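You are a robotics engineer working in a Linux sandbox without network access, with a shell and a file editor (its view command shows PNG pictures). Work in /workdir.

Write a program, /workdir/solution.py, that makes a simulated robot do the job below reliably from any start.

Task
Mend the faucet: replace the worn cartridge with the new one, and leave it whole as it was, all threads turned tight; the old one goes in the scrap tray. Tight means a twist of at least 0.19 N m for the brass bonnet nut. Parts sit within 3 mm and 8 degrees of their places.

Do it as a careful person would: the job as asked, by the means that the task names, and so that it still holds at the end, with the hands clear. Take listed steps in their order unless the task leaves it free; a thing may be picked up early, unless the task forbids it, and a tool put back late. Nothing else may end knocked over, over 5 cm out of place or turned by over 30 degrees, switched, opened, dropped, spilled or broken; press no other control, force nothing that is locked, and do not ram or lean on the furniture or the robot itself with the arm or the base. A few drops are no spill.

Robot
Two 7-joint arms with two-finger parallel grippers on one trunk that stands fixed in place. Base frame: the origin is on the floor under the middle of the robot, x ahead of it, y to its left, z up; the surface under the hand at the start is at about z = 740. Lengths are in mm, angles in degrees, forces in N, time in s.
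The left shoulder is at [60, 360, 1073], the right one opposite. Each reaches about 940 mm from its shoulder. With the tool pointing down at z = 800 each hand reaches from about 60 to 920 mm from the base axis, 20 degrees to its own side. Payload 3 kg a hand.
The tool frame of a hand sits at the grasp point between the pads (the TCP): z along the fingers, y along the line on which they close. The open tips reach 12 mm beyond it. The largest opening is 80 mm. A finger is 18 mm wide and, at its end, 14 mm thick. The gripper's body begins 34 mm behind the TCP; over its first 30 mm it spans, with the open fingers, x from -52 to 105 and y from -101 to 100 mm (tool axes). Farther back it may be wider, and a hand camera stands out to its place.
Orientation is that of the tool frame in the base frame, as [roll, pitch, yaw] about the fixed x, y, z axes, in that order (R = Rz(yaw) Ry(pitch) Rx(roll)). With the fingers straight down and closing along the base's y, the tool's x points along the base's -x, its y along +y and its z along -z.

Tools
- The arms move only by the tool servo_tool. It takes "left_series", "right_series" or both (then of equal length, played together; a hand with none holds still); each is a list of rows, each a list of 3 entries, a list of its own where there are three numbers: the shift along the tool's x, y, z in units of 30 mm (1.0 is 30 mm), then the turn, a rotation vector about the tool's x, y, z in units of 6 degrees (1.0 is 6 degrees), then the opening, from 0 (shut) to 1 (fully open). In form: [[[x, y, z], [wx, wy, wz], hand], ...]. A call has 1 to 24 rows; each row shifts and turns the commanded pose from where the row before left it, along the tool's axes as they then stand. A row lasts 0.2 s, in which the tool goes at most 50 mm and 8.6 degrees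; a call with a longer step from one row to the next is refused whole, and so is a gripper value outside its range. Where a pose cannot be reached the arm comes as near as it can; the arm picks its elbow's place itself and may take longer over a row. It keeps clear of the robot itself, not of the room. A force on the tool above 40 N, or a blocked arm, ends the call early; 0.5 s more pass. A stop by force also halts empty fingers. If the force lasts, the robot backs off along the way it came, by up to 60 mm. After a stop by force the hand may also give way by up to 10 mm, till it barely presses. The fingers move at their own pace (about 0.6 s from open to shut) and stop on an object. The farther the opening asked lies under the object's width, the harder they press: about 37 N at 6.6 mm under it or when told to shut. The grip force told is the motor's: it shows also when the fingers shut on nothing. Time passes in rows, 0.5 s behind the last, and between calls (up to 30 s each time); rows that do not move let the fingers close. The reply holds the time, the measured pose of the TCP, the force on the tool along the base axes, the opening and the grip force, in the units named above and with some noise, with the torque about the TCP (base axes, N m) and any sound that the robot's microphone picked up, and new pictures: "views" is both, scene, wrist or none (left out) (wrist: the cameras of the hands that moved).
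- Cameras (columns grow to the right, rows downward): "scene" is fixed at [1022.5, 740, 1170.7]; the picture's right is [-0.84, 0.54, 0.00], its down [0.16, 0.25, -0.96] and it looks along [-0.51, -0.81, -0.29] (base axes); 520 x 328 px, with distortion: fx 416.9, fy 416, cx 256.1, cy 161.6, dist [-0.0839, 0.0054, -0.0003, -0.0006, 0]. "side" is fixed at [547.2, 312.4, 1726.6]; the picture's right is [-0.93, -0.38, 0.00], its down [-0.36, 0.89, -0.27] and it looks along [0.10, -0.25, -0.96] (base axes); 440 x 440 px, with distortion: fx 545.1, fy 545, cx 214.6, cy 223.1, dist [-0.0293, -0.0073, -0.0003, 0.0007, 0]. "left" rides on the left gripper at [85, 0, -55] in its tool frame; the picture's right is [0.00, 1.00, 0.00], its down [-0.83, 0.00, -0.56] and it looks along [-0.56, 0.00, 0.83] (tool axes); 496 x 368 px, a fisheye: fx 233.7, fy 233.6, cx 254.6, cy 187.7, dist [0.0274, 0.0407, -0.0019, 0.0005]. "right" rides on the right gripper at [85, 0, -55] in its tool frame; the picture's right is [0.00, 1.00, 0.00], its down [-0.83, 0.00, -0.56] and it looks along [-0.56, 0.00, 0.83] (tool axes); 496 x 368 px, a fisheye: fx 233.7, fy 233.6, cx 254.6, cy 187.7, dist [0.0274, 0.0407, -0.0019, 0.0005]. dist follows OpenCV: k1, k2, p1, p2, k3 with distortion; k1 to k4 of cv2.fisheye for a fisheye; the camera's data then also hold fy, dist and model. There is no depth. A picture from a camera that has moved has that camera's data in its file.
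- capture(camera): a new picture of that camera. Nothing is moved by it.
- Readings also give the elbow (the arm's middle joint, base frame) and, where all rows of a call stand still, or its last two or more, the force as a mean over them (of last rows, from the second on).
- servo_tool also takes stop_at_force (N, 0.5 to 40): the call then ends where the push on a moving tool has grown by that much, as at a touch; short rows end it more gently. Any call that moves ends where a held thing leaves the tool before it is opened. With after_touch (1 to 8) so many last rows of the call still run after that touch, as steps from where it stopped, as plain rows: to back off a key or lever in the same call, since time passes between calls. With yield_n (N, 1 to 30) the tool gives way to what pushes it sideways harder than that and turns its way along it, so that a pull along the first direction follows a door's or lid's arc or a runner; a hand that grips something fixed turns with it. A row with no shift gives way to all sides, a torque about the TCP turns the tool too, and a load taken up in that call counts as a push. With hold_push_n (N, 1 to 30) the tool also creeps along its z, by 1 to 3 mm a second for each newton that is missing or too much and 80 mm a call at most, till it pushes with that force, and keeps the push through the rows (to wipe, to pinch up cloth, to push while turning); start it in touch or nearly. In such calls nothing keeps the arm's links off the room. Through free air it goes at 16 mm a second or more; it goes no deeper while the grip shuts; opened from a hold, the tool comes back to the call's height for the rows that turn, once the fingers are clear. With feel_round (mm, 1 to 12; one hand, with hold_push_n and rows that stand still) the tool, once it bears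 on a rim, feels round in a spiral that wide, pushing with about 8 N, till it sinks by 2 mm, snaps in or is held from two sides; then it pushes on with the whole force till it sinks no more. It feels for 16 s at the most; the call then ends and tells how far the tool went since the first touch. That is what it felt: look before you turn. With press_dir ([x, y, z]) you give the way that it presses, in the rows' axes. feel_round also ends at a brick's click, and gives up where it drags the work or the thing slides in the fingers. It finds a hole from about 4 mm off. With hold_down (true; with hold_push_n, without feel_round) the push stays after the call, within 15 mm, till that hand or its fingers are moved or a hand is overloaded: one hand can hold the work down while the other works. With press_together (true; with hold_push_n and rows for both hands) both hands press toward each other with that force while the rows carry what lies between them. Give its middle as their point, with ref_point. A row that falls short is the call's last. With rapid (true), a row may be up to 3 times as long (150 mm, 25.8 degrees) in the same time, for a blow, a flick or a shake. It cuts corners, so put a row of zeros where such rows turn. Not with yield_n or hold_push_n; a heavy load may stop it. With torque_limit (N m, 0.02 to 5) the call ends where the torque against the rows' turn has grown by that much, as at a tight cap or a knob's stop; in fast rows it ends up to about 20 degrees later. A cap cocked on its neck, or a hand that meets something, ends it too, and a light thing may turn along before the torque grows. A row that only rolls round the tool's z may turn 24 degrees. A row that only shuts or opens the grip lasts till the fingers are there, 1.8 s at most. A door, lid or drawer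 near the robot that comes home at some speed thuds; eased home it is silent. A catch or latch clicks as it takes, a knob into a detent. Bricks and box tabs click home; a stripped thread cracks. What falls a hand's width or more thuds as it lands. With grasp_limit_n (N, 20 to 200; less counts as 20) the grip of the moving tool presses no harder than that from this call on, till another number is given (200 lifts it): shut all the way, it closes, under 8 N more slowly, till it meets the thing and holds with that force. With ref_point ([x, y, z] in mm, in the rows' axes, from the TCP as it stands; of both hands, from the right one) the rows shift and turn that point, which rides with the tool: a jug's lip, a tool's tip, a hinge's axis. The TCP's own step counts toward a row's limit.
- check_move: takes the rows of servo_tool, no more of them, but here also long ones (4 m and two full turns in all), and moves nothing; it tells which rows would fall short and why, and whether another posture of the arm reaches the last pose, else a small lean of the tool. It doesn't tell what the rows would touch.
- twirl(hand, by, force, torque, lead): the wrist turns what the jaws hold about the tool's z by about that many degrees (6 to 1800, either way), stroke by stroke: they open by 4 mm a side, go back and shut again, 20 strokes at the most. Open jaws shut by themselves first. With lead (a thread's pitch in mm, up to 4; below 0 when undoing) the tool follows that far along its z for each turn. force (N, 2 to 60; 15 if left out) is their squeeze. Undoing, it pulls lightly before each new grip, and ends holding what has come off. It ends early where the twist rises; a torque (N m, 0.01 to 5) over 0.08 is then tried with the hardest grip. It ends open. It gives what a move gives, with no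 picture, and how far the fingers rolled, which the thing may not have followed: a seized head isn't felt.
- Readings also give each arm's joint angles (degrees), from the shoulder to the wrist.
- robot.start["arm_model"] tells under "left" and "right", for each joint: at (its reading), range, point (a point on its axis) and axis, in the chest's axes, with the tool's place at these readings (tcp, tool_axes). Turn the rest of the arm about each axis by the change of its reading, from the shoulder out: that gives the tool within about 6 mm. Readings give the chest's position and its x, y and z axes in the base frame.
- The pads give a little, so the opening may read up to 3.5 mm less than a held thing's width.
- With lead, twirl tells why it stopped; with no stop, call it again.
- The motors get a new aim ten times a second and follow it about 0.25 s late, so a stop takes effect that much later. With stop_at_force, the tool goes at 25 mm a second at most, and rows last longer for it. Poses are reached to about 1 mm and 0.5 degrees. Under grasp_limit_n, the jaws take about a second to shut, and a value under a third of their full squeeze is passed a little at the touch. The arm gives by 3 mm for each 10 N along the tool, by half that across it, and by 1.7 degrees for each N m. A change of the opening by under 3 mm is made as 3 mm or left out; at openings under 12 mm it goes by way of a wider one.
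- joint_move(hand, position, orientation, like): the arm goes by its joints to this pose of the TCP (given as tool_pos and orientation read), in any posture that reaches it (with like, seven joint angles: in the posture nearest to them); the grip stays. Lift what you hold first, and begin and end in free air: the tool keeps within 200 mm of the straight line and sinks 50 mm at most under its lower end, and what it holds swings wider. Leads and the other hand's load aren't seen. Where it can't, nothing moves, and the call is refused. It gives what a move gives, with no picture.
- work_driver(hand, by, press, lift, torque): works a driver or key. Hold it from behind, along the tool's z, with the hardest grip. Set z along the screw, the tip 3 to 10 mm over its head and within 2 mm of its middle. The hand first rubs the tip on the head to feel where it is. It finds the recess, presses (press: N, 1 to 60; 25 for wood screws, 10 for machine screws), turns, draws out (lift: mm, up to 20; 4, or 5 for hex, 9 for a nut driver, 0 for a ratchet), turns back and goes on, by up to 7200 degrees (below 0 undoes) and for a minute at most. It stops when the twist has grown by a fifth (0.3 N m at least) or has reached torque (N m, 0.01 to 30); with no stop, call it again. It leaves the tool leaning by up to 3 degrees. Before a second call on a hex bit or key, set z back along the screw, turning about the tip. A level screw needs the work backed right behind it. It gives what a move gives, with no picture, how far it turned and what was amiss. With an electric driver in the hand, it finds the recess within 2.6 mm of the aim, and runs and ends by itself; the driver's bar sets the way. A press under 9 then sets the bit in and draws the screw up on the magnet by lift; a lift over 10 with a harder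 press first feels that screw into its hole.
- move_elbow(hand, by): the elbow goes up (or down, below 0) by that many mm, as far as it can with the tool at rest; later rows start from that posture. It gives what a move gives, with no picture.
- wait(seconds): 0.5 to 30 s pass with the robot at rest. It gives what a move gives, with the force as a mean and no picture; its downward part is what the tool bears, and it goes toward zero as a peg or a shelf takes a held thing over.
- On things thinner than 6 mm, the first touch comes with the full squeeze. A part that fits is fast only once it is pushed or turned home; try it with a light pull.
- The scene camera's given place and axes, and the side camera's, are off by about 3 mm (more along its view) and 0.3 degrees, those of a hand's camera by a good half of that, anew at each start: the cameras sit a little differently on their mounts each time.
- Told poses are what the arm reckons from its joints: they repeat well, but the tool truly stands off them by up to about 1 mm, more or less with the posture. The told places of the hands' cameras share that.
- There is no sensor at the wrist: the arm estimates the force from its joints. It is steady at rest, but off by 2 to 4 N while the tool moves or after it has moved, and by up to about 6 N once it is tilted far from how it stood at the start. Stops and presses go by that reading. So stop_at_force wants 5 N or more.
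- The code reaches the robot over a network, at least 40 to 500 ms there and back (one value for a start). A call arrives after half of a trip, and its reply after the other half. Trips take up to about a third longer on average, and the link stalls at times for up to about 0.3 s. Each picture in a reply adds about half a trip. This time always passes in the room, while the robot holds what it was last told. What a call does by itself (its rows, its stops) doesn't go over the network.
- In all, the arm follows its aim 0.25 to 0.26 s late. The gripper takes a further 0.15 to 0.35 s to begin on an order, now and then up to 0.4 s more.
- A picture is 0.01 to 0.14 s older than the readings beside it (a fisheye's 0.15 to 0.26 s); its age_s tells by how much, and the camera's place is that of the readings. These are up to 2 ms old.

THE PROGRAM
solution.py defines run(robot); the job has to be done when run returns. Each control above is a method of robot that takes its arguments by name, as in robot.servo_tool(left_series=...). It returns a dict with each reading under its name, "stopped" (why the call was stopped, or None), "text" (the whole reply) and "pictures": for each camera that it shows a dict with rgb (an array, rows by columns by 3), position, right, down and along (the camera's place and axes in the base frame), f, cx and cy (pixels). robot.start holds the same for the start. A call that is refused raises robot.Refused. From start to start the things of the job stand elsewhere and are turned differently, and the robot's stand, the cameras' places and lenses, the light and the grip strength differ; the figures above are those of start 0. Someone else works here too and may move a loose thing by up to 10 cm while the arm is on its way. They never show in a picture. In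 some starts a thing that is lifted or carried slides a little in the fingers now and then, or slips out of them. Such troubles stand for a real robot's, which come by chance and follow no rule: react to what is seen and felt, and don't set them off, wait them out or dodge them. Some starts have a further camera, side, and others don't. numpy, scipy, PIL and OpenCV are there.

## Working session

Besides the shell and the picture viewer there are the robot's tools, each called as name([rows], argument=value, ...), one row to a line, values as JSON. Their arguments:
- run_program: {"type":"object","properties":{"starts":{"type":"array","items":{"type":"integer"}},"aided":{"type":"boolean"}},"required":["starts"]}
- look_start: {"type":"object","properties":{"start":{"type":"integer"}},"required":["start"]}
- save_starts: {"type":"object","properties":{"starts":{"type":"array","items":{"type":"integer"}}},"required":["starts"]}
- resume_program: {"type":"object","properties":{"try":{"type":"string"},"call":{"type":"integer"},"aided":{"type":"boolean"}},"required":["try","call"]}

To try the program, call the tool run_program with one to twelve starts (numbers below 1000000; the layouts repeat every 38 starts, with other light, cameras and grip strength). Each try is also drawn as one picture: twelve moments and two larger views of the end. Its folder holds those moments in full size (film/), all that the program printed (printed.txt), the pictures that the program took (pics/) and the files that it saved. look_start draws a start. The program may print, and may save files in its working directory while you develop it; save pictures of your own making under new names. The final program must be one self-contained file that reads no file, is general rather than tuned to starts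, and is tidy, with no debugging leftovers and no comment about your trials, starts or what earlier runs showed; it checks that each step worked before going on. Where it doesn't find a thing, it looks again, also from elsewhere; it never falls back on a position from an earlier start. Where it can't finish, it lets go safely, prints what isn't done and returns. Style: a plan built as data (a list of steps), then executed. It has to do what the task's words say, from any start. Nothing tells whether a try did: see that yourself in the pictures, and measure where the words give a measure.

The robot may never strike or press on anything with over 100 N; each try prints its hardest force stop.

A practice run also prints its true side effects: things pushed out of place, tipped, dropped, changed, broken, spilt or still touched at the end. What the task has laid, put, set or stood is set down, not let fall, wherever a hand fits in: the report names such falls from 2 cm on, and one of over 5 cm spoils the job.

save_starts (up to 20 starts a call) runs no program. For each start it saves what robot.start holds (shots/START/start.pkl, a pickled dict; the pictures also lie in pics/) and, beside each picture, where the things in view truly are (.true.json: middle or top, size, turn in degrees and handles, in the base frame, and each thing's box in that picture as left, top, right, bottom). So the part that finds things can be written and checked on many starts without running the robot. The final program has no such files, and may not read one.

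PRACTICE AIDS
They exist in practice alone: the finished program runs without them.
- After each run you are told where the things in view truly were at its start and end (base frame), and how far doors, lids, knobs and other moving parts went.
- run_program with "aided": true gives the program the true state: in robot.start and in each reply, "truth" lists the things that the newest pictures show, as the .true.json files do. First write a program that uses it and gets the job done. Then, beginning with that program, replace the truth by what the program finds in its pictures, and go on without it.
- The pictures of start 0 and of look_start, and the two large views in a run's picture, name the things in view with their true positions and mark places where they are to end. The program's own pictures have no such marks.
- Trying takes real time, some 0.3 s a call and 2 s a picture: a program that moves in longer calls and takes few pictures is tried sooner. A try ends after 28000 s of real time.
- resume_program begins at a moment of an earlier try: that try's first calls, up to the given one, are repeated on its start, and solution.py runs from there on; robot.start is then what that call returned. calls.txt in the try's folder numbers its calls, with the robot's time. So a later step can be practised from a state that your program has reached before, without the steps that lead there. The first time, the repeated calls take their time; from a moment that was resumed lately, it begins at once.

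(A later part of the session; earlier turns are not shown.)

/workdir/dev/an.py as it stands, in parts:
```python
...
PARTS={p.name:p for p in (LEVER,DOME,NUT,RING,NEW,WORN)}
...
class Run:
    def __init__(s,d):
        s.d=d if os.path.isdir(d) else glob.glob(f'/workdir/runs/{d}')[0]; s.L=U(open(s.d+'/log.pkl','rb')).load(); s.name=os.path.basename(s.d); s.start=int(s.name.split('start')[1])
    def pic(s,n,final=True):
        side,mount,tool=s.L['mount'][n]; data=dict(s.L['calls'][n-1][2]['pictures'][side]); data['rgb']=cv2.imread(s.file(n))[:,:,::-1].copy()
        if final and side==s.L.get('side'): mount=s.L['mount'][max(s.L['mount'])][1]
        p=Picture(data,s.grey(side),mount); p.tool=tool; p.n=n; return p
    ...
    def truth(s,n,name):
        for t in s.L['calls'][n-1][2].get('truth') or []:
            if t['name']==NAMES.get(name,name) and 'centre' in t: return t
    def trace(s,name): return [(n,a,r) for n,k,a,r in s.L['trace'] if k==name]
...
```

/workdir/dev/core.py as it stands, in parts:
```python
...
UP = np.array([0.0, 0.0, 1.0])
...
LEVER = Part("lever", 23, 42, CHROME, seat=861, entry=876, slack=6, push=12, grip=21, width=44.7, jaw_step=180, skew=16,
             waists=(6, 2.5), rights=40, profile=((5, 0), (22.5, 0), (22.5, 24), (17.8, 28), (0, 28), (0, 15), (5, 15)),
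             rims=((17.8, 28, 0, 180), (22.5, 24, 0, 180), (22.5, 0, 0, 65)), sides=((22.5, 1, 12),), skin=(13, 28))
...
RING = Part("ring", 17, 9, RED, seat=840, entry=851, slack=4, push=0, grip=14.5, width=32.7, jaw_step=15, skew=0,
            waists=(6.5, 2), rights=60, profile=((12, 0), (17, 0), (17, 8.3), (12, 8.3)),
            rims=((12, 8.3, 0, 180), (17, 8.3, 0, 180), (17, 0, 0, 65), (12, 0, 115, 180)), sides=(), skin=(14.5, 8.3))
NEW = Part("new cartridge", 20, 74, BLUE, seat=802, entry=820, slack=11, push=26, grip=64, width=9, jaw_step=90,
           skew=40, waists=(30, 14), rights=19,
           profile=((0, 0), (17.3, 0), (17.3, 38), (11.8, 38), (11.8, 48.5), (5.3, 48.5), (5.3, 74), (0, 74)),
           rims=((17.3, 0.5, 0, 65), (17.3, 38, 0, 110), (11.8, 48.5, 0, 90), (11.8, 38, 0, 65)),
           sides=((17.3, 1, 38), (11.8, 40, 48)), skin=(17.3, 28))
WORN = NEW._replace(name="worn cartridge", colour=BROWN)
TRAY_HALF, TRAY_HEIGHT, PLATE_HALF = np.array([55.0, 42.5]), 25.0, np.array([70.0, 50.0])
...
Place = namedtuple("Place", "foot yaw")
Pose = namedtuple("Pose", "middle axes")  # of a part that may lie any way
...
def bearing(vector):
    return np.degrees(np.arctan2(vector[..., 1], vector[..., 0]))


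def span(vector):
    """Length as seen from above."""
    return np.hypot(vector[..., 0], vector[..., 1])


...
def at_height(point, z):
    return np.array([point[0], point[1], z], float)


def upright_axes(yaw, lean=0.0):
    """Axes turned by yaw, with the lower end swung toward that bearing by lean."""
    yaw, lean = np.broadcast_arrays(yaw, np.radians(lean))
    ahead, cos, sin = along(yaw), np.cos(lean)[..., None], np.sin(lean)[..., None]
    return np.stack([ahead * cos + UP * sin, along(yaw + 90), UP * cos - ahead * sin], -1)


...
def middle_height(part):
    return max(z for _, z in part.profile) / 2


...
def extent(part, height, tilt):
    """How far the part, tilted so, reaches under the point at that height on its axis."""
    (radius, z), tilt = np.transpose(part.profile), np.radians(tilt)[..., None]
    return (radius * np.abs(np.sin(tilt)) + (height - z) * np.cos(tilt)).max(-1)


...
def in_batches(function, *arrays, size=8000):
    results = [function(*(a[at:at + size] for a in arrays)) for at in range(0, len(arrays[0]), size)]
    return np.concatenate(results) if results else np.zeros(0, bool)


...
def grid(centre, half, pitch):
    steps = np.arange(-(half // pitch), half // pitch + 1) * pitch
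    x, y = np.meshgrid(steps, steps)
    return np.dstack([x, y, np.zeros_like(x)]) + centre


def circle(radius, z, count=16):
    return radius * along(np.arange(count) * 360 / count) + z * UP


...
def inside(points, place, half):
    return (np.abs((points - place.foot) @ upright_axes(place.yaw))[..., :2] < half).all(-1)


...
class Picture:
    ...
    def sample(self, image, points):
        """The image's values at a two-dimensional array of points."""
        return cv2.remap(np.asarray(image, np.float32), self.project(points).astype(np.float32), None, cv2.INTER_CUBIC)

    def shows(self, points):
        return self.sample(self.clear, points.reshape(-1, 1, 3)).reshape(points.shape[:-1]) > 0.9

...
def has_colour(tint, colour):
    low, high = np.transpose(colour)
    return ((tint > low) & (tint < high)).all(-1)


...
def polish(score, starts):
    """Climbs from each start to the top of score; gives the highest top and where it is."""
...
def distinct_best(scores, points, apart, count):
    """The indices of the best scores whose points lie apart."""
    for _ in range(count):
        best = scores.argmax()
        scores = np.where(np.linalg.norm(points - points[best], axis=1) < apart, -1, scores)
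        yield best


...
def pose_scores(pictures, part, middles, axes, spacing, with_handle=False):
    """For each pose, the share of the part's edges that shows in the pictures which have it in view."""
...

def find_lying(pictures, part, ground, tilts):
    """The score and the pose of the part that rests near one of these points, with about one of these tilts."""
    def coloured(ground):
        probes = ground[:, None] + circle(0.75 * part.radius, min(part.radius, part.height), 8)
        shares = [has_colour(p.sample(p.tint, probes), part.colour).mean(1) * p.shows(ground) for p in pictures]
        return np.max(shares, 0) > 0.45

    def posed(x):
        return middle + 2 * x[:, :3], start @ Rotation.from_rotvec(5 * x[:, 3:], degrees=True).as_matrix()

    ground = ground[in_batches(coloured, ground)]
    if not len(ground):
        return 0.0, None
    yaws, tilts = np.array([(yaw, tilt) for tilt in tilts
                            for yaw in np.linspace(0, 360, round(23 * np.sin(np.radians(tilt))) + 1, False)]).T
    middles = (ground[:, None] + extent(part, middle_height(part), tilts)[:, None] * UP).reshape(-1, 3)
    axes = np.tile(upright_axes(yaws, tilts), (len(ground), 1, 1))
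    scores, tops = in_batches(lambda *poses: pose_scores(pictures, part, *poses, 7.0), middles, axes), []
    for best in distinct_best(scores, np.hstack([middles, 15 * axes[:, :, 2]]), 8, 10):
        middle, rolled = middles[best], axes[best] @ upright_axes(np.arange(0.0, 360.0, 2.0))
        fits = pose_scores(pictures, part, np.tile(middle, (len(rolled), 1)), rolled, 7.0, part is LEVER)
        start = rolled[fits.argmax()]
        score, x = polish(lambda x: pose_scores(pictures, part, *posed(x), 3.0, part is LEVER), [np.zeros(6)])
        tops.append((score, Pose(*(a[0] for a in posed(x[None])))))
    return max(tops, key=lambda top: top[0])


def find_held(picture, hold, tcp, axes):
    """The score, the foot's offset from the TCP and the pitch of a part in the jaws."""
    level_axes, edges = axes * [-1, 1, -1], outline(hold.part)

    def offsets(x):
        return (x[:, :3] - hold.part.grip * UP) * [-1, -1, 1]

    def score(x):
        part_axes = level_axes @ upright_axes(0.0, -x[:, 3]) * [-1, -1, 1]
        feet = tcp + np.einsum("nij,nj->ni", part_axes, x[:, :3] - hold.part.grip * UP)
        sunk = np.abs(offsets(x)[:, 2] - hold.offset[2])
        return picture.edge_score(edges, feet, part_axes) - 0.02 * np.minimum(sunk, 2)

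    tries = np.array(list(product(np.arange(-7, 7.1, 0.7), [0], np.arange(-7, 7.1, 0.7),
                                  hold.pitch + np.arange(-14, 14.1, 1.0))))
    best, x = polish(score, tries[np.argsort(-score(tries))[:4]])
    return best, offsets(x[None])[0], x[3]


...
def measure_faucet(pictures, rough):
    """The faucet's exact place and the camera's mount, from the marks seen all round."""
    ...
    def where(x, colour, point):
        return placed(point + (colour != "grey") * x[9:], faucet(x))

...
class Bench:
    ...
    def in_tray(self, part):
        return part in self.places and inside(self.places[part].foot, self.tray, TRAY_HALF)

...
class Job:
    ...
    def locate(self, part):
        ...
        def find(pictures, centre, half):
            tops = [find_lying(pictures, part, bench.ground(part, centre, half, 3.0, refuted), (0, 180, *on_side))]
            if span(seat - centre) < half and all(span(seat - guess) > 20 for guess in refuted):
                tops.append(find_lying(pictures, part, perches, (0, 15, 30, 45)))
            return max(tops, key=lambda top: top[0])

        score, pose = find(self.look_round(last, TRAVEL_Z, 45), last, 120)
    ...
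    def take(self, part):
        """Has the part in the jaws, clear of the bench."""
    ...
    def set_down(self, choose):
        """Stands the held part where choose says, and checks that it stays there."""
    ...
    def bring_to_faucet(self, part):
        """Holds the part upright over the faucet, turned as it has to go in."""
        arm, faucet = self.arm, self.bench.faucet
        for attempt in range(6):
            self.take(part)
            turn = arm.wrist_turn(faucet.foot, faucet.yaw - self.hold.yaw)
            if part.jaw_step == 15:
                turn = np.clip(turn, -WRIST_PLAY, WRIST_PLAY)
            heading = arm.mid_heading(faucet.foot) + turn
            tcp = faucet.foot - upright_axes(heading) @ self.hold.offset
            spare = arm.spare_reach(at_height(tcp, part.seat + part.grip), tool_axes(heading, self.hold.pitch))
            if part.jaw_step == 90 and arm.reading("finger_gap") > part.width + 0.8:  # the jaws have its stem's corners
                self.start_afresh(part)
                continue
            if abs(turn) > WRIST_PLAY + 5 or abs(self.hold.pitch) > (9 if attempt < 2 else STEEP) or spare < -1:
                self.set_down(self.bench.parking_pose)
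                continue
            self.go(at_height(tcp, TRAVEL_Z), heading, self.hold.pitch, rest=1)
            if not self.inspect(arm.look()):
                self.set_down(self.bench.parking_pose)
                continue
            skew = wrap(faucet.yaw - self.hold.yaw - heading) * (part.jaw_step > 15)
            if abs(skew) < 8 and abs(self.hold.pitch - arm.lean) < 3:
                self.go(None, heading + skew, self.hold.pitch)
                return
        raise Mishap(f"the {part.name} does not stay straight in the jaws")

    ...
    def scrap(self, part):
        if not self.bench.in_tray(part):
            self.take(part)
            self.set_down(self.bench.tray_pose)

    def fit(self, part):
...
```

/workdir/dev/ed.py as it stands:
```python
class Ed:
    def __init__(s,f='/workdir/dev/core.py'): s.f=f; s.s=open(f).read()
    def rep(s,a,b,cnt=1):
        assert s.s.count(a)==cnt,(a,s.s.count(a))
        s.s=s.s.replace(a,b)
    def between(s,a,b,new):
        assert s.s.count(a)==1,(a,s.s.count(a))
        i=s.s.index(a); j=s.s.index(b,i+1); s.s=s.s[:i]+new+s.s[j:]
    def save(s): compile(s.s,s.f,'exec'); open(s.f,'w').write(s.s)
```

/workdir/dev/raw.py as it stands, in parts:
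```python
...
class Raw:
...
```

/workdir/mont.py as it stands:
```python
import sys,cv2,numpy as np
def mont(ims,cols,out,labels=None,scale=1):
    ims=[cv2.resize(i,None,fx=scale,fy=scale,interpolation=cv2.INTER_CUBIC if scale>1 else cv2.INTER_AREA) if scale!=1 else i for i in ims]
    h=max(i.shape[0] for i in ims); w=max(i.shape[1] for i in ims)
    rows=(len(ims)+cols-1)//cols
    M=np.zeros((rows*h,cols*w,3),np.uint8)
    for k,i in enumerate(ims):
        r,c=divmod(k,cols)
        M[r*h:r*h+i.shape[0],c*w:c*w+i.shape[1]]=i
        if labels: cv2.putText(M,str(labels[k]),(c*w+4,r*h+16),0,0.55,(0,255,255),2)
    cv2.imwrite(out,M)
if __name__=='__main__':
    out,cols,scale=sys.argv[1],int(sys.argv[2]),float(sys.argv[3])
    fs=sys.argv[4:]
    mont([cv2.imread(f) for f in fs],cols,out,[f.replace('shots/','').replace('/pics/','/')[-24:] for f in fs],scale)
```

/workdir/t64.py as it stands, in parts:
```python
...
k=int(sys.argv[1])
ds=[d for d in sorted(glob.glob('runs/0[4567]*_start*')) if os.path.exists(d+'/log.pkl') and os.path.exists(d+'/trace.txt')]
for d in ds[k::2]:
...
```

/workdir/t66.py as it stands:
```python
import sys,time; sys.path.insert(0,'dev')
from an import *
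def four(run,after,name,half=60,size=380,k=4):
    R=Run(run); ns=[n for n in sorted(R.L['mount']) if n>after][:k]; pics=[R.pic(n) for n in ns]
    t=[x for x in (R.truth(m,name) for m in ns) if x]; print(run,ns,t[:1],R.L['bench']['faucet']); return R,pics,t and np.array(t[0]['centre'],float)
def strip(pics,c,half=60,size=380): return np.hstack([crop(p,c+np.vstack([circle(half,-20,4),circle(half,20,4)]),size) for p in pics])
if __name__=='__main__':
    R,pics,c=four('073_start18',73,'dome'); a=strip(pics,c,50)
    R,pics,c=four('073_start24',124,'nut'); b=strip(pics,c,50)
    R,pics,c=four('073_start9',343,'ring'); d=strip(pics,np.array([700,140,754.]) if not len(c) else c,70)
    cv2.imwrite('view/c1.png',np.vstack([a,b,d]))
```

View /workdir/view/c1.png

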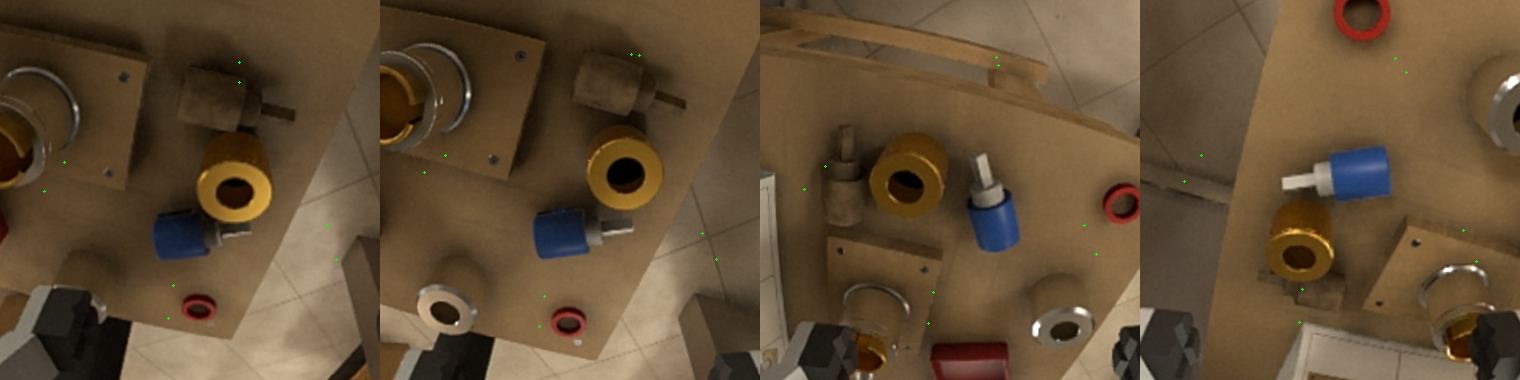

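```bash
cd /workdir; grep -l "worn cartridge is not where" runs/0[3-7]*/printed.txt | head; cat > t68.py <<'EOF'
"""Colour share of the fitted pose, for all logged finds."""
import sys,time,re; sys.path.insert(0,'dev')
from an import *
def share(pics,part,pose):
    pts=circle(0.8*part.radius,0,12)+ (part.waists[1]-middle_height(part))*UP
    pts=np.concatenate([pts,pts+(part.waists[0]-part.waists[1])*UP])
    pts=pose.middle+pts@pose.axes.T
    return np.array([has_colour(p.sample(p.tint,pts[None]),part.colour).mean() for p in pics if p.shows(pose.middle)])
out={}
for d in sorted(glob.glob('runs/0[4567]*_start*')):
    if not os.path.exists(d+'/log.pkl'): continue
    try: R=Run(d); tr=R.trace('find_lying')
    except Exception as e: continue
    for n,a,r in tr:
        if r[1] is None or r[0]<0.24: continue
        part=a[0]; ns=[m for m in sorted(R.L['mount']) if m<=n][-4:]
        t=[x for x in (R.truth(m,part.name) for m in ns) if x]
        try: pics=[R.pic(m) for m in ns]
        except Exception: continue
        if not any(c[2].get('truth') for c in R.L['calls'][n-1:n]): continue
        ok=bool(t) and span(np.array(t[0]['centre'])-r[1].middle)<(45 if part is LEVER else 15)
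        s=share(pics,part,r[1])
        if len(s): out.setdefault((part.name,ok),[]).append((s.mean(),s.max(),r[0]))
for k in sorted(out):
    v=np.array(out[k]); print(k,len(v),'mean share',np.percentile(v[:,0],[0,10,50,90,100]),'score',np.percentile(v[:,2],[0,10,50,90,100]))
pickle.dump(out,open('/tmp/sh.pkl','wb'))
EOF
time python3 t68.py
```

```text
('dome', np.False_) 130 mean share [0.   0.34 0.92 1.   1.  ] score [0.24 0.25 0.28 0.32 0.37]
('dome', np.True_) 71 mean share [0.68 0.78 1.   1.   1.  ] score [0.26 0.31 0.41 0.44 0.5 ]
('lever', np.False_) 54 mean share [0.   0.5  0.76 1.   1.  ] score [0.24 0.25 0.26 0.29 0.36]
('lever', np.True_) 61 mean share [0.68 0.82 0.9  1.   1.  ] score [0.25 0.27 0.41 0.46 0.56]
('new cartridge', np.True_) 12 mean share [0.48 0.49 0.67 0.97 0.99] score [0.41 0.42 0.51 0.59 0.6 ]
('nut', False) 8 mean share [0.05 0.07 0.2  0.53 0.54] score [0.24 0.24 0.26 0.29 0.3 ]
('nut', np.True_) 18 mean share [0.59 0.6  0.86 0.98 1.  ] score [0.4  0.42 0.46 0.54 0.56]
('ring', np.False_) 134 mean share [0.04 0.31 0.51 0.99 1.  ] score [0.24 0.27 0.3  0.4  0.5 ]
('ring', np.True_) 6 mean share [0.8  0.9  0.99 1.   1.  ] score [0.52 0.59 0.68 0.7  0.72]
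('worn cartridge', np.False_) 7 mean share [0.03 0.04 0.25 0.99 1.  ] score [0.24 0.25 0.32 0.53 0.55]
('worn cartridge', np.True_) 9 mean share [0.99 0.99 1.   1.   1.  ] score [0.32 0.32 0.34 0.44 0.45]
real	1m20.167s
user	1m15.679s
sys	0m2.730s
```

```bash
cd /workdir; cat > t69.py <<'EOF'
import sys,time,re; sys.path.insert(0,'dev')
from an import *
for d in sorted(glob.glob('runs/0[4567]*_start*')):
    if not os.path.exists(d+'/log.pkl'): continue
    try: R=Run(d); tr=R.trace('find_lying')
    except Exception as e: continue
    seen=set()
    for n,a,r in tr:
        if r[1] is None or r[0]<0.31: continue
        part=a[0]; ns=[m for m in sorted(R.L['mount']) if m<=n][-4:]
        t=[x for x in (R.truth(m,part.name) for m in ns) if x]
        if not any(c[2].get('truth') for c in R.L['calls'][n-1:n]): continue
        ok=bool(t) and span(np.array(t[0]['centre'])-r[1].middle)<(45 if part is LEVER else 15)
        key=(part.name,tuple(np.round(r[1].middle[:2]/30)))
        if ok or key in seen: continue
        seen.add(key); b=R.L['bench']; z=np.mean([R.L['mount'][m][2][0][2] for m in ns])
        print(R.name,n,part.name,round(r[0],2),'z',int(z),'at',np.round(r[1].middle),'tilt',int(np.degrees(np.arccos(r[1].axes[2,2]))),'tray',np.round((r[1].middle-b['tray'].foot)@upright_axes(b['tray'].yaw))[:2],'faucet',np.round((r[1].middle-b['faucet'].foot)@upright_axes(b['faucet'].yaw))[:2],t and t[0]['centre'])
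EOF
time python3 t69.py
```

```text
040_start25 509 dome 0.32 z 1050 at [637. -10. 781.] tilt 86 tray [-132.   -2.] faucet [ 48. -28.] [588.0, -125.0, 28.0]
046_start12 167 lever 0.35 z 935 at [791. 191. 751.] tilt 79 tray [165.  29.] faucet [299. 156.] [-50.0, -728.0, 18.0]
066_start16 560 lever 0.32 z 934 at [696. 306. 752.] tilt 113 tray [ 347. -243.] faucet [312. 155.] [-138.0, 575.0, 14.0]
073_start17 394 worn cartridge 0.49 z 934 at [ 709. -142.  758.] tilt 89 tray [-234.   29.] faucet [-137.   71.] [819.0, -137.0, 756.0]
073_start17 459 worn cartridge 0.32 z 934 at [ 584. -102.  778.] tilt 8 tray [-158.  135.] faucet [-98. 195.] [819.0, -137.0, 756.0]
073_start17 467 worn cartridge 0.51 z 934 at [ 589. -100.  777.] tilt 0 tray [-158.  131.] faucet [-96. 191.] [819.0, -137.0, 756.0]
073_start18 122 dome 0.32 z 1049 at [708.  68. 774.] tilt 90 tray [-138. -116.] faucet [54. 27.] [675.0, -9.0, 866.0]
073_start18 290 dome 0.33 z 1050 at [739.  26. 778.] tilt 88 tray [-152. -166.] faucet [ 46. -25.] [675.0, -9.0, 866.0]
073_start18 490 dome 0.37 z 1049 at [703.  56. 758.] tilt 83 tray [-151. -118.] faucet [42. 23.] [675.0, -9.0, 866.0]
073_start18 658 dome 0.37 z 1049 at [838. 391. 753.] tilt 82 tray [197. -19.] faucet [374. 164.] [675.0, -9.0, 866.0]
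073_start9 232 ring 0.31 z 935 at [694. 155. 756.] tilt 92 tray [ 8. 47.] faucet [206.  99.] []
073_start9 248 ring 0.44 z 1049 at [679. 122. 752.] tilt 88 tray [-28.  38.] faucet [171.  86.] []
073_start9 256 ring 0.4 z 934 at [781. 119. 751.] tilt 90 tray [ 33. -44.] faucet [241.  11.] []
073_start9 264 ring 0.4 z 935 at [678.  81. 750.] tilt 94 tray [-60.  14.] faucet [142.  58.] []
073_start9 288 ring 0.33 z 934 at [712. 180. 754.] tilt 79 tray [38. 48.] faucet [235. 103.] []
073_start9 296 ring 0.31 z 935 at [722.  54. 766.] tilt 87 tray [-55. -37.] faucet [153.   8.] []
073_start9 312 ring 0.35 z 1050 at [763. 162. 757.] tilt 82 tray [56. -3.] faucet [259.  55.] []
073_start9 399 ring 0.39 z 935 at [692.  72. 755.] tilt 94 tray [-59.  -3.] faucet [145.  41.] []
073_start9 415 ring 0.35 z 1049 at [742.  58. 752.] tilt 89 tray [-39. -51.] faucet [171.  -4.] []
073_start9 447 ring 0.38 z 1050 at [758. 167. 755.] tilt 98 tray [57.  4.] faucet [260.  62.] []
073_start9 575 ring 0.36 z 1049 at [771.  92. 753.] tilt 98 tray [  6. -52.] faucet [215.  -0.] []
073_start9 583 ring 0.34 z 935 at [771. 158. 755.] tilt 81 tray [ 58. -12.] faucet [262.  46.] []
073_start9 807 ring 0.33 z 1050 at [675. 118. 757.] tilt 82 tray [-33.  39.] faucet [166.  86.] []
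073_start9 965 ring 0.35 z 934 at [717. 160. 754.] tilt 80 tray [26. 31.] faucet [225.  86.] []
real	0m4.222s
user	0m4.140s
sys	0m0.188s
```

```bash
cd /workdir; cat > e1.py <<'EOF'
import sys; sys.path.insert(0,'dev')
from ed import Ed
e=Ed()
e.between('''def find_lying(pictures, part, ground, tilts):''','''def find_held(''','''def colour_shares(pictures, part, probes):
    """For each picture and each row of probes, the share that has the part's colour; -1 where they are out of view."""
    return np.array([np.where(p.shows(probes.mean(1)), has_colour(p.sample(p.tint, probes), part.colour).mean(1), -1)
                     for p in pictures])


def find_lying(pictures, part, ground, tilts):
    """The score and the pose of the part that rests near one of these points, with about one of these tilts."""
    def coloured(ground):
        probes = ground[:, None] + circle(0.75 * part.radius, min(part.radius, part.height), 8)
        return colour_shares(pictures, part, probes).max(0) > 0.45

    def posed(x):
        return middle + 2 * x[:, :3], start @ Rotation.from_rotvec(5 * x[:, 3:], degrees=True).as_matrix()

    ground, centre = ground[in_batches(coloured, ground)], middle_height(part)
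    if not len(ground):
        return 0.0, None
    yaws, tilts = np.array([(yaw, tilt) for tilt in tilts
                            for yaw in np.linspace(0, 360, round(23 * np.sin(np.radians(tilt))) + 1, False)]).T
    axes = upright_axes(yaws, tilts)
    overhang = centre * axes[:, :, 2] * [1, 1, 0] * (tilts < 90)[:, None]  # a part that leans has its foot there
    middles = (ground[:, None] + overhang + extent(part, centre, tilts)[:, None] * UP).reshape(-1, 3)
    axes, wall = np.tile(axes, (len(ground), 1, 1)), [circle(0.8 * part.radius, z - centre) for z in part.waists]
    scores, tops = in_batches(lambda *poses: pose_scores(pictures, part, *poses, 7.0), middles, axes), []
    for best in distinct_best(scores, np.hstack([middles, 15 * axes[:, :, 2]]), 8, 10):
        middle, rolled = middles[best], axes[best] @ upright_axes(np.arange(0.0, 360.0, 2.0))
        fits = pose_scores(pictures, part, np.tile(middle, (len(rolled), 1)), rolled, 7.0, part is LEVER)
        start = rolled[fits.argmax()]
        score, x = polish(lambda x: pose_scores(pictures, part, *posed(x), 3.0, part is LEVER), [np.zeros(6)])
        pose = Pose(*(a[0] for a in posed(x[None])))
        shares = colour_shares(pictures, part, pose.middle + np.concatenate(wall)[None] @ pose.axes.T)
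        tops.append((score * (np.sum(shares[shares >= 0] - 0.35) > 0), pose))
    return max(tops, key=lambda top: top[0])


''')
e.rep('''                tops.append(find_lying(pictures, part, perches, (0, 15, 30, 45)))
            return max(tops, key=lambda top: top[0])
''','''                tops.append(find_lying(pictures, part, perches, range(0, 61, 15)))
            score, pose = max(tops, key=lambda top: top[0])
            if part is RING and pose and inside(pose.middle, bench.tray, TRAY_HALF + 15):
                score *= 0.7  # the tray's red corners look much like it
            return score, pose
''')
e.rep('''        if not self.bench.in_tray(part):
            self.take(part)
            self.set_down(self.bench.tray_pose)
''','''        self.take(part)
        self.set_down(self.bench.tray_pose)
''')
e.save()
EOF
python3 e1.py; cat > t63.py <<'EOF'
from t66 import *
import raw
def perch(pics,part,fa):
    seat=at_height(fa.foot,part.seat); P=np.concatenate([grid(seat + z * UP, 12, 3.0).reshape(-1, 3) for z in range(0, 50, 3)])
    t=time.time(); s,p=find_lying(pics,part,P,range(0,61,15)); 
    if p is not None: print('  ->',part.name,round(s,2),p.middle,'tilt',round(np.degrees(np.arccos(p.axes[2,2]))),round(bearing(p.axes[:,2])),f'{time.time()-t:.1f}s')
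    return s,p
for run,n,name in (('073_start18',73,'dome'),('073_start24',124,'nut'),('069_start6',121,'nut'),('073_start20',123,'ring'),('073_start20',168,'worn cartridge'),('073_start24',54,'dome'),('073_start24',288,'nut'),('073_start17',169,'dome'),('073_start3',36,'lever')):
    R,pics,c=four(run,n,name); perch(pics,PARTS[name],R.L['bench']['faucet'])
R=raw.Raw('068_start150'); close=[R.pic(c) for c in R.calls[3:10]]
fa,R.mount=measure_faucet(close,Place(np.array([654.,-95,0]),45.)); pics=[R.pic(c) for c in R.calls[10:14]]
s,p=perch(pics,LEVER,fa)
R,pics,c=four('073_start17',393,'worn cartridge'); print(find_lying(pics,WORN,grid([760,-130,740],120,3.).reshape(-1,3),(0,180,90,109)))
print(find_lying(pics,NEW,grid([760,-130,740],120,3.).reshape(-1,3),(0,180,90,109)))
EOF
python3 t63.py | cut -c1-190
```

```text
073_start18 [76, 78, 80, 82] [{'name': 'chrome dome', 'centre': [675.0, -9.0, 866.0], 'size': [55.0, 55.0, 48.0], 'yaw': -132.0, 'tilt': 47, 'foot_top_z': [828.0, 904.0]}] Place(foot=array([
  -> dome 0.53 [675.13  -8.71 866.07] tilt 47 -124 5.8s
073_start24 [127, 129, 131, 133] [{'name': 'brass bonnet nut', 'centre': [612.0, 4.0, 854.0], 'size': [48.0, 48.0, 42.0], 'yaw': 32.0, 'tilt': 31, 'foot_top_z': [821.0, 886.0]}] Place(foot=a
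  -> nut 0.44 [612.56   3.65 853.3 ] tilt 31 -134 4.1s
069_start6 [124, 126, 128, 130] [{'name': 'brass bonnet nut', 'centre': [625.0, -69.0, 855.0], 'size': [48.0, 48.0, 42.0], 'yaw': 16.0, 'tilt': 29, 'foot_top_z': [823.0, 887.0]}] Place(foot=
  -> nut 0.47 [625.68 -69.65 855.54] tilt 29 -66 5.0s
073_start20 [126, 128, 130, 132] [{'name': 'limit ring', 'centre': [782.0, -105.0, 851.0], 'size': [33.0, 33.0, 9.0], 'yaw': -130.0, 'tilt': 21, 'foot_top_z': [838.0, 863.0]}] Place(foot=arr
  -> ring 0.52 [ 781.83 -106.22  850.63] tilt 22 -8 1.6s
073_start20 [171, 173, 175, 177] [{'name': 'worn cartridge', 'centre': [775.0, -115.0, 849.0], 'size': [35.0, 38.0, 74.0], 'yaw': -89.0, 'tilt': 25, 'foot_top_z': [805.0, 893.0]}] Place(foot
  -> worn cartridge 0.34 [ 773.18 -115.36  848.64] tilt 26 -127 4.2s
073_start24 [57, 59, 61, 63] [{'name': 'chrome dome', 'centre': [619.0, 11.0, 835.0], 'size': [55.0, 55.0, 48.0], 'yaw': -135.0, 'tilt': 0, 'foot_top_z': [811.0, 859.0]}] Place(foot=array([6
  -> dome 0.38 [619.37  10.15 835.37] tilt 1 140 6.3s
073_start24 [291, 293, 295, 297] [{'name': 'brass bonnet nut', 'centre': [619.0, 11.0, 837.0], 'size': [48.0, 48.0, 42.0], 'yaw': 76.0, 'tilt': 0, 'foot_top_z': [817.0, 858.0]}] Place(foot=a
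  -> nut 0.45 [619.19  10.45 837.58] tilt 1 -126 4.8s
073_start17 [172, 174, 176, 178] [{'name': 'chrome dome', 'centre': [624.0, -57.0, 764.0], 'size': [55.0, 55.0, 48.0], 'yaw': -12.0, 'tilt': 180, 'foot_top_z': [740.0, 788.0]}] Place(foot=ar
  -> dome 0.17 [801.05  -8.59 893.29] tilt 30 0 4.3s
073_start3 [39, 41, 43, 45] [{'name': 'faucet lever', 'centre': [470.0, -47.0, 758.0], 'size': [115.0, 45.0, 40.0], 'yaw': 72.0, 'tilt': 90, 'foot_top_z': [727.0, 789.0]}] Place(foot=array([
  -> lever 0.18 [624.33   8.11 932.39] tilt 30 180 3.7s
  -> lever 0.42 [656.6  -92.04 883.82] tilt 18 46 3.8s
073_start17 [394, 396, 398, 400] [{'name': 'worn cartridge', 'centre': [819.0, -137.0, 756.0], 'size': [35.0, 38.0, 74.0], 'yaw': -177.0, 'tilt': 90, 'foot_top_z': [730.0, 782.0]}] Place(foo
(np.float64(0.3517293705389557), Pose(middle=array([ 817.49, -137.49,  757.48]), axes=array([[ 0.07, -1.  ,  0.05],
       [ 0.01, -0.05, -1.  ],
       [ 1.  ,  0.07,  0.01]])))
(np.float64(0.5015122684802034), Pose(middle=array([ 708.28, -141.87,  757.32]), axes=array([[-0.06, -0.89,  0.46],
       [-0.02, -0.46, -0.89],
       [ 1.  , -0.06,  0.01]])))
```

```bash
cd /workdir; cp dev/core.py dev/core_v11c.py; cat > solution.py <<'EOF'
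import sys; sys.path.insert(0,'/workdir/dev')
import slipper
def run(robot): slipper.run(robot,share=0.3,seed=2)
EOF
```

```text
(no output)
```

run_program(starts=[21,23,25,26,27,28,29,30], aided=true)

```text
start 21: the program ran to its end; ended at 1239 s after 609 calls; force stops 0; side effects: none; picture: runs/074_start21/film.png
truly, at the start (base frame, mm): new cartridge middle [525.0, -183.0, 777.0], turned -38.0 degrees; faucet lever middle [714.0, -106.0, 879.0], turned -135.0 degrees; chrome dome middle [689.0, -131.0, 834.0], turned -135.0 degrees; scrap tray top [665.0, 14.0, 744.0], turned -141.0 degrees; scrap tray middle [665.0, 14.0, 752.0], turned -141.0 degrees; blue liner tile middle [816.0, 180.0, 748.0], turned -45.0 degrees; green tile middle [835.0, 250.0, 745.0], turned -135.0 degrees; patterned tile middle [891.0, 194.0, 745.0], turned 45.0 degrees; blue liner tile middle [911.0, 84.0, 748.0], turned -45.0 degrees; green tile middle [891.0, 305.0, 745.0], turned -135.0 degrees; long white tile middle [965.0, 119.0, 745.0], turned -45.0 degrees; patterned tile middle [947.0, 250.0, 745.0], turned -135.0 degrees
truly, at the end (base frame, mm): new cartridge middle [691.0, -132.0, 839.0], turned -135.0 degrees; faucet lever middle [715.0, -105.0, 879.0], turned -135.0 degrees; chrome dome middle [689.0, -131.0, 834.0], turned -136.0 degrees; worn cartridge middle [668.0, 14.0, 781.0], turned -100.0 degrees; scrap tray top [665.0, 14.0, 744.0], turned -141.0 degrees; faucet leaflet middle [895.0, -229.0, 873.0], turned -148.0 degrees; scrap tray middle [665.0, 14.0, 752.0], turned -141.0 degrees; blue liner tile middle [911.0, 84.0, 748.0], turned -45.0 degrees
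[105] SLIP nut [ 690. -131.  935.] inland 178 thuds 0
[114]   rests 0 mm off, tilt 0 z 837
[187] SLIP new cartridge [ 563. -172.  935.] inland 85 thuds 1
[196]   rests 22 mm off, tilt 0 z 776
[415] SLIP lever [510. -71. 936.] inland 63 thuds 1
[512]   rests 80 mm off, tilt 5 z 756
[520] push the lever back on: the lever is not where it should be.
[609] The faucet is mended.

start 23: the program ran to its end; ended at 622 s after 352 calls; force stops 0; side effects: none; picture: runs/074_start23/film.png
truly, at the start (base frame, mm): new cartridge middle [481.0, 37.0, 777.0], turned -24.0 degrees; faucet lever middle [644.0, 36.0, 879.0], turned -135.0 degrees; chrome dome middle [619.0, 11.0, 834.0], turned -135.0 degrees; scrap tray top [601.0, 212.0, 744.0], turned -127.0 degrees; scrap tray middle [601.0, 212.0, 752.0], turned -127.0 degrees; faucet leaflet middle [850.0, -73.0, 873.0], turned -129.0 degrees; blue liner tile middle [745.0, 321.0, 748.0], turned -45.0 degrees
truly, at the end (base frame, mm): new cartridge middle [620.0, 9.0, 839.0], turned -135.0 degrees; faucet lever middle [644.0, 35.0, 879.0], turned -135.0 degrees; chrome dome middle [619.0, 11.0, 834.0], turned -135.0 degrees; worn cartridge middle [604.0, 210.0, 781.0], turned -150.0 degrees; scrap tray top [601.0, 212.0, 744.0], turned -127.0 degrees; faucet leaflet middle [850.0, -73.0, 873.0], turned -129.0 degrees; scrap tray middle [601.0, 212.0, 752.0], turned -127.0 degrees; blue liner tile middle [841.0, 226.0, 748.0], turned -45.0 degrees
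[205] SLIP nut [474. 131. 902.] inland 45 thuds 0
[215]   rests 42 mm off, tilt 90 z 764
[352] The faucet is mended.

start 25: the program ran to its end; ended at 750 s after 461 calls; force stops 0; side effects: none; picture: runs/074_start25/film.png
truly, at the start (base frame, mm): new cartridge middle [515.0, 96.0, 777.0], turned 173.0 degrees; faucet lever middle [608.0, 0.0, 879.0], turned -135.0 degrees; chrome dome middle [583.0, -25.0, 834.0], turned -135.0 degrees; scrap tray top [657.0, 119.0, 744.0], turned -99.0 degrees; faucet leaflet middle [823.0, -156.0, 873.0], turned -140.0 degrees; blue liner tile middle [710.0, 286.0, 748.0], turned -45.0 degrees; green tile middle [729.0, 356.0, 745.0], turned -135.0 degrees; scrap tray middle [657.0, 119.0, 752.0], turned -99.0 degrees; patterned tile middle [785.0, 300.0, 745.0], turned 45.0 degrees; blue liner tile middle [805.0, 190.0, 748.0], turned -45.0 degrees; green tile middle [785.0, 412.0, 745.0], turned -135.0 degrees; patterned tile middle [841.0, 356.0, 745.0], turned -135.0 degrees; long white tile middle [859.0, 226.0, 745.0], turned -45.0 degrees
truly, at the end (base frame, mm): new cartridge middle [585.0, -26.0, 839.0], turned -135.0 degrees; faucet lever middle [609.0, 0.0, 879.0], turned -135.0 degrees; chrome dome middle [583.0, -25.0, 834.0], turned -86.0 degrees; worn cartridge middle [652.0, 134.0, 781.0], turned -130.0 degrees; scrap tray top [657.0, 119.0, 744.0], turned -99.0 degrees; scrap tray middle [657.0, 119.0, 752.0], turned -99.0 degrees; faucet leaflet middle [823.0, -156.0, 873.0], turned -140.0 degrees; blue liner tile middle [805.0, 190.0, 748.0], turned -45.0 degrees
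[54] SLIP dome [583. -24. 935.] inland 206 thuds 0
[63]   rests 1 mm off, tilt 0 z 835
[122] unscrew the nut: the arm was stopped (stopped in row 3 (left hand): the held thing left the tool).
[143] unscrew the nut: row 1 steps farther than a row can; nothing moved.
[252] put the ring back: the ring did not come between the jaws.
[461] The faucet is mended.

start 26: the program ran to its end; ended at 673 s after 386 calls; force stops 0; side effects: none; picture: runs/074_start26/film.png
truly, at the start (base frame, mm): new cartridge middle [614.0, -111.0, 777.0], turned 94.0 degrees; faucet lever middle [644.0, 36.0, 879.0], turned -135.0 degrees; chrome dome middle [619.0, 11.0, 834.0], turned -135.0 degrees; scrap tray top [683.0, 177.0, 744.0], turned -163.0 degrees; scrap tray middle [683.0, 177.0, 752.0], turned -163.0 degrees; blue liner tile middle [745.0, 321.0, 748.0], turned -45.0 degrees; green tile middle [764.0, 391.0, 745.0], turned -135.0 degrees
truly, at the end (base frame, mm): new cartridge middle [620.0, 9.0, 839.0], turned -135.0 degrees; faucet lever middle [644.0, 35.0, 879.0], turned -135.0 degrees; chrome dome middle [619.0, 11.0, 834.0], turned -135.0 degrees; worn cartridge middle [685.0, 174.0, 781.0], turned -150.0 degrees; scrap tray top [683.0, 177.0, 744.0], turned -163.0 degrees; scrap tray middle [683.0, 177.0, 752.0], turned -163.0 degrees; faucet leaflet middle [911.0, -46.0, 873.0], turned -132.0 degrees; blue liner tile middle [841.0, 226.0, 748.0], turned -45.0 degrees
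[36] SLIP lever [587.  11. 935.] inland 181 thuds 1
[53]   rests 107 mm off, tilt 2 z 753
[386] The faucet is mended.

start 27: the program ran to its end; ended at 198 s after 115 calls; force stops 0; side effects: mixer nut on the floor; picture: runs/074_start27/film.png
truly, at the start (base frame, mm): new cartridge middle [654.0, -226.0, 777.0], turned 28.0 degrees; faucet lever middle [714.0, -35.0, 879.0], turned -135.0 degrees; chrome dome middle [689.0, -60.0, 834.0], turned -135.0 degrees; scrap tray top [644.0, 58.0, 744.0], turned -149.0 degrees; scrap tray middle [644.0, 58.0, 752.0], turned -149.0 degrees; blue liner tile middle [816.0, 250.0, 748.0], turned -45.0 degrees; green tile middle [835.0, 320.0, 745.0], turned -135.0 degrees
truly, at the end (base frame, mm): new cartridge middle [654.0, -226.0, 777.0], turned 28.0 degrees; limit ring middle [689.0, -60.0, 844.0], turned -135.0 degrees; faucet lever middle [505.0, 18.0, 760.0], turned -101.0 degrees; chrome dome middle [798.0, -96.0, 764.0], turned -75.0 degrees; worn cartridge middle [691.0, -61.0, 839.0], turned -135.0 degrees; scrap tray top [644.0, 58.0, 744.0], turned -149.0 degrees; scrap tray middle [644.0, 58.0, 752.0], turned -149.0 degrees; faucet leaflet middle [942.0, -232.0, 873.0], turned -126.0 degrees; blue liner tile middle [911.0, 155.0, 748.0], turned -45.0 degrees; blue liner tile middle [816.0, 250.0, 748.0], turned -45.0 degrees
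[106] SLIP nut [ 625. -100.  935.] inland 132 thuds 4
[115] FLOOR nut

start 28: the program ran to its end; ended at 913 s after 466 calls; force stops 0; side effects: none; picture: runs/074_start28/film.png
truly, at the start (base frame, mm): new cartridge middle [553.0, -105.0, 777.0], turned 48.0 degrees; faucet lever middle [714.0, -35.0, 879.0], turned -135.0 degrees; chrome dome middle [689.0, -60.0, 834.0], turned -135.0 degrees; scrap tray top [786.0, 134.0, 744.0], turned -154.0 degrees; blue liner tile middle [816.0, 250.0, 748.0], turned -45.0 degrees; scrap tray middle [786.0, 134.0, 752.0], turned -154.0 degrees; green tile middle [835.0, 320.0, 745.0], turned -135.0 degrees
truly, at the end (base frame, mm): new cartridge middle [691.0, -61.0, 839.0], turned -135.0 degrees; faucet lever middle [715.0, -34.0, 879.0], turned -135.0 degrees; chrome dome middle [689.0, -60.0, 834.0], turned -91.0 degrees; worn cartridge middle [789.0, 132.0, 781.0], turned -150.0 degrees; scrap tray top [786.0, 134.0, 744.0], turned -154.0 degrees; scrap tray middle [786.0, 134.0, 752.0], turned -154.0 degrees; faucet leaflet middle [982.0, -228.0, 873.0], turned -136.0 degrees; blue liner tile middle [911.0, 155.0, 748.0], turned -45.0 degrees
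[106] SLIP nut [681. -74. 934.] inland 192 thuds 0
[115]   rests 5 mm off, tilt 34 z 853
[211] SLIP ring [761. 227. 936.] inland 83 thuds 1
[220]   rests 37 mm off, tilt 0 z 744
[228] put the ring back: something is in the way of the hand.
[237] put the ring back: something is in the way of the hand.
[243] put the ring back: something is in the way of the hand.
[256] put the ring back: something is in the way of the hand.
[408] push the dome back on: the dome did not come between the jaws.
[466] The faucet is mended.

start 29: the program ran to its end; ended at 678 s after 388 calls; force stops 0; side effects: none; picture: runs/074_start29/film.png
truly, at the start (base frame, mm): new cartridge middle [551.0, 30.0, 777.0], turned 151.0 degrees; faucet lever middle [679.0, -70.0, 879.0], turned -135.0 degrees; chrome dome middle [654.0, -95.0, 834.0], turned -135.0 degrees; scrap tray top [695.0, 69.0, 744.0], turned -163.0 degrees; faucet leaflet middle [903.0, -206.0, 873.0], turned -150.0 degrees; blue liner tile middle [781.0, 215.0, 748.0], turned -45.0 degrees; scrap tray middle [695.0, 69.0, 752.0], turned -163.0 degrees; green tile middle [800.0, 285.0, 745.0], turned -135.0 degrees
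truly, at the end (base frame, mm): new cartridge middle [655.0, -97.0, 839.0], turned -135.0 degrees; faucet lever middle [679.0, -71.0, 879.0], turned -135.0 degrees; chrome dome middle [654.0, -95.0, 834.0], turned -135.0 degrees; worn cartridge middle [695.0, 66.0, 781.0], turned 160.0 degrees; scrap tray top [695.0, 69.0, 744.0], turned -163.0 degrees; scrap tray middle [695.0, 69.0, 752.0], turned -163.0 degrees; faucet leaflet middle [903.0, -206.0, 873.0], turned -150.0 degrees; blue liner tile middle [876.0, 119.0, 748.0], turned -45.0 degrees
[36] SLIP lever [529. -95. 935.] inland 120 thuds 1
[53]   rests 126 mm off, tilt 1 z 753
[216] SLIP nut [ 570. -178.  870.] inland 90 thuds 0
[226]   rests 8 mm off, tilt 0 z 761
[388] The faucet is mended.

start 30: the program ran to its end; ended at 2136 s after 1027 calls; force stops 2, the hardest at 74 N; side effects: mixer worn was dropped, not set down; picture: runs/074_start30/film.png
truly, at the start (base frame, mm): new cartridge middle [547.0, -119.0, 777.0], turned 130.0 degrees; faucet lever middle [644.0, -35.0, 879.0], turned -135.0 degrees; chrome dome middle [619.0, -60.0, 834.0], turned -135.0 degrees; scrap tray top [656.0, 81.0, 744.0], turned -110.0 degrees; faucet leaflet middle [805.0, -169.0, 873.0], turned -132.0 degrees; scrap tray middle [656.0, 81.0, 752.0], turned -110.0 degrees; blue liner tile middle [745.0, 250.0, 748.0], turned -45.0 degrees
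truly, at the end (base frame, mm): new cartridge middle [621.0, -61.0, 839.0], turned -135.0 degrees; limit ring middle [640.0, 33.0, 754.0], turned -151.0 degrees; faucet lever middle [460.0, -26.0, 760.0], turned -165.0 degrees; brass bonnet nut middle [463.0, -120.0, 761.0], turned 173.0 degrees; chrome dome middle [523.0, 72.0, 764.0], turned -165.0 degrees; worn cartridge middle [663.0, 90.0, 781.0], turned -1.0 degrees; scrap tray top [671.0, 109.0, 744.0], turned -109.0 degrees; faucet leaflet middle [805.0, -169.0, 873.0], turned -132.0 degrees; scrap tray middle [671.0, 109.0, 752.0], turned -109.0 degrees
[35] SLIP lever [618. -60. 935.] inland 171 thuds 0
[44]   rests 0 mm off, tilt 2 z 875
[150] SLIP ring [619.  18. 935.] inland 180 thuds 1
[159]   rests 19 mm off, tilt 0 z 762
[169] SLIP worn cartridge [658.  80. 936.] inland 165 thuds 1
[178]   rests 11 mm off, tilt 0 z 781
[264] put the ring back: there is no room for the hand with the ring.
[416] put the ring back: there is no room for the hand with the ring.
[544]   FALSE [640.0, 33.0, 754.0] [670. 166. 755.]
[548] put the ring back: something is in the way of the hand.
[661] put the ring back: there is no room for the hand with the ring.
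[781] put the ring back: there is no room for the hand with the ring.
[901]   FALSE [640.0, 33.0, 754.0] [687. 162. 755.]
[905] put the ring back: something is in the way of the hand.
[1026] put the ring back: there is no room for the hand with the ring.
[1027] Not done: put the ring back; put the nut back; tighten the nut; push the dome back on; push the lever back on; take the
```

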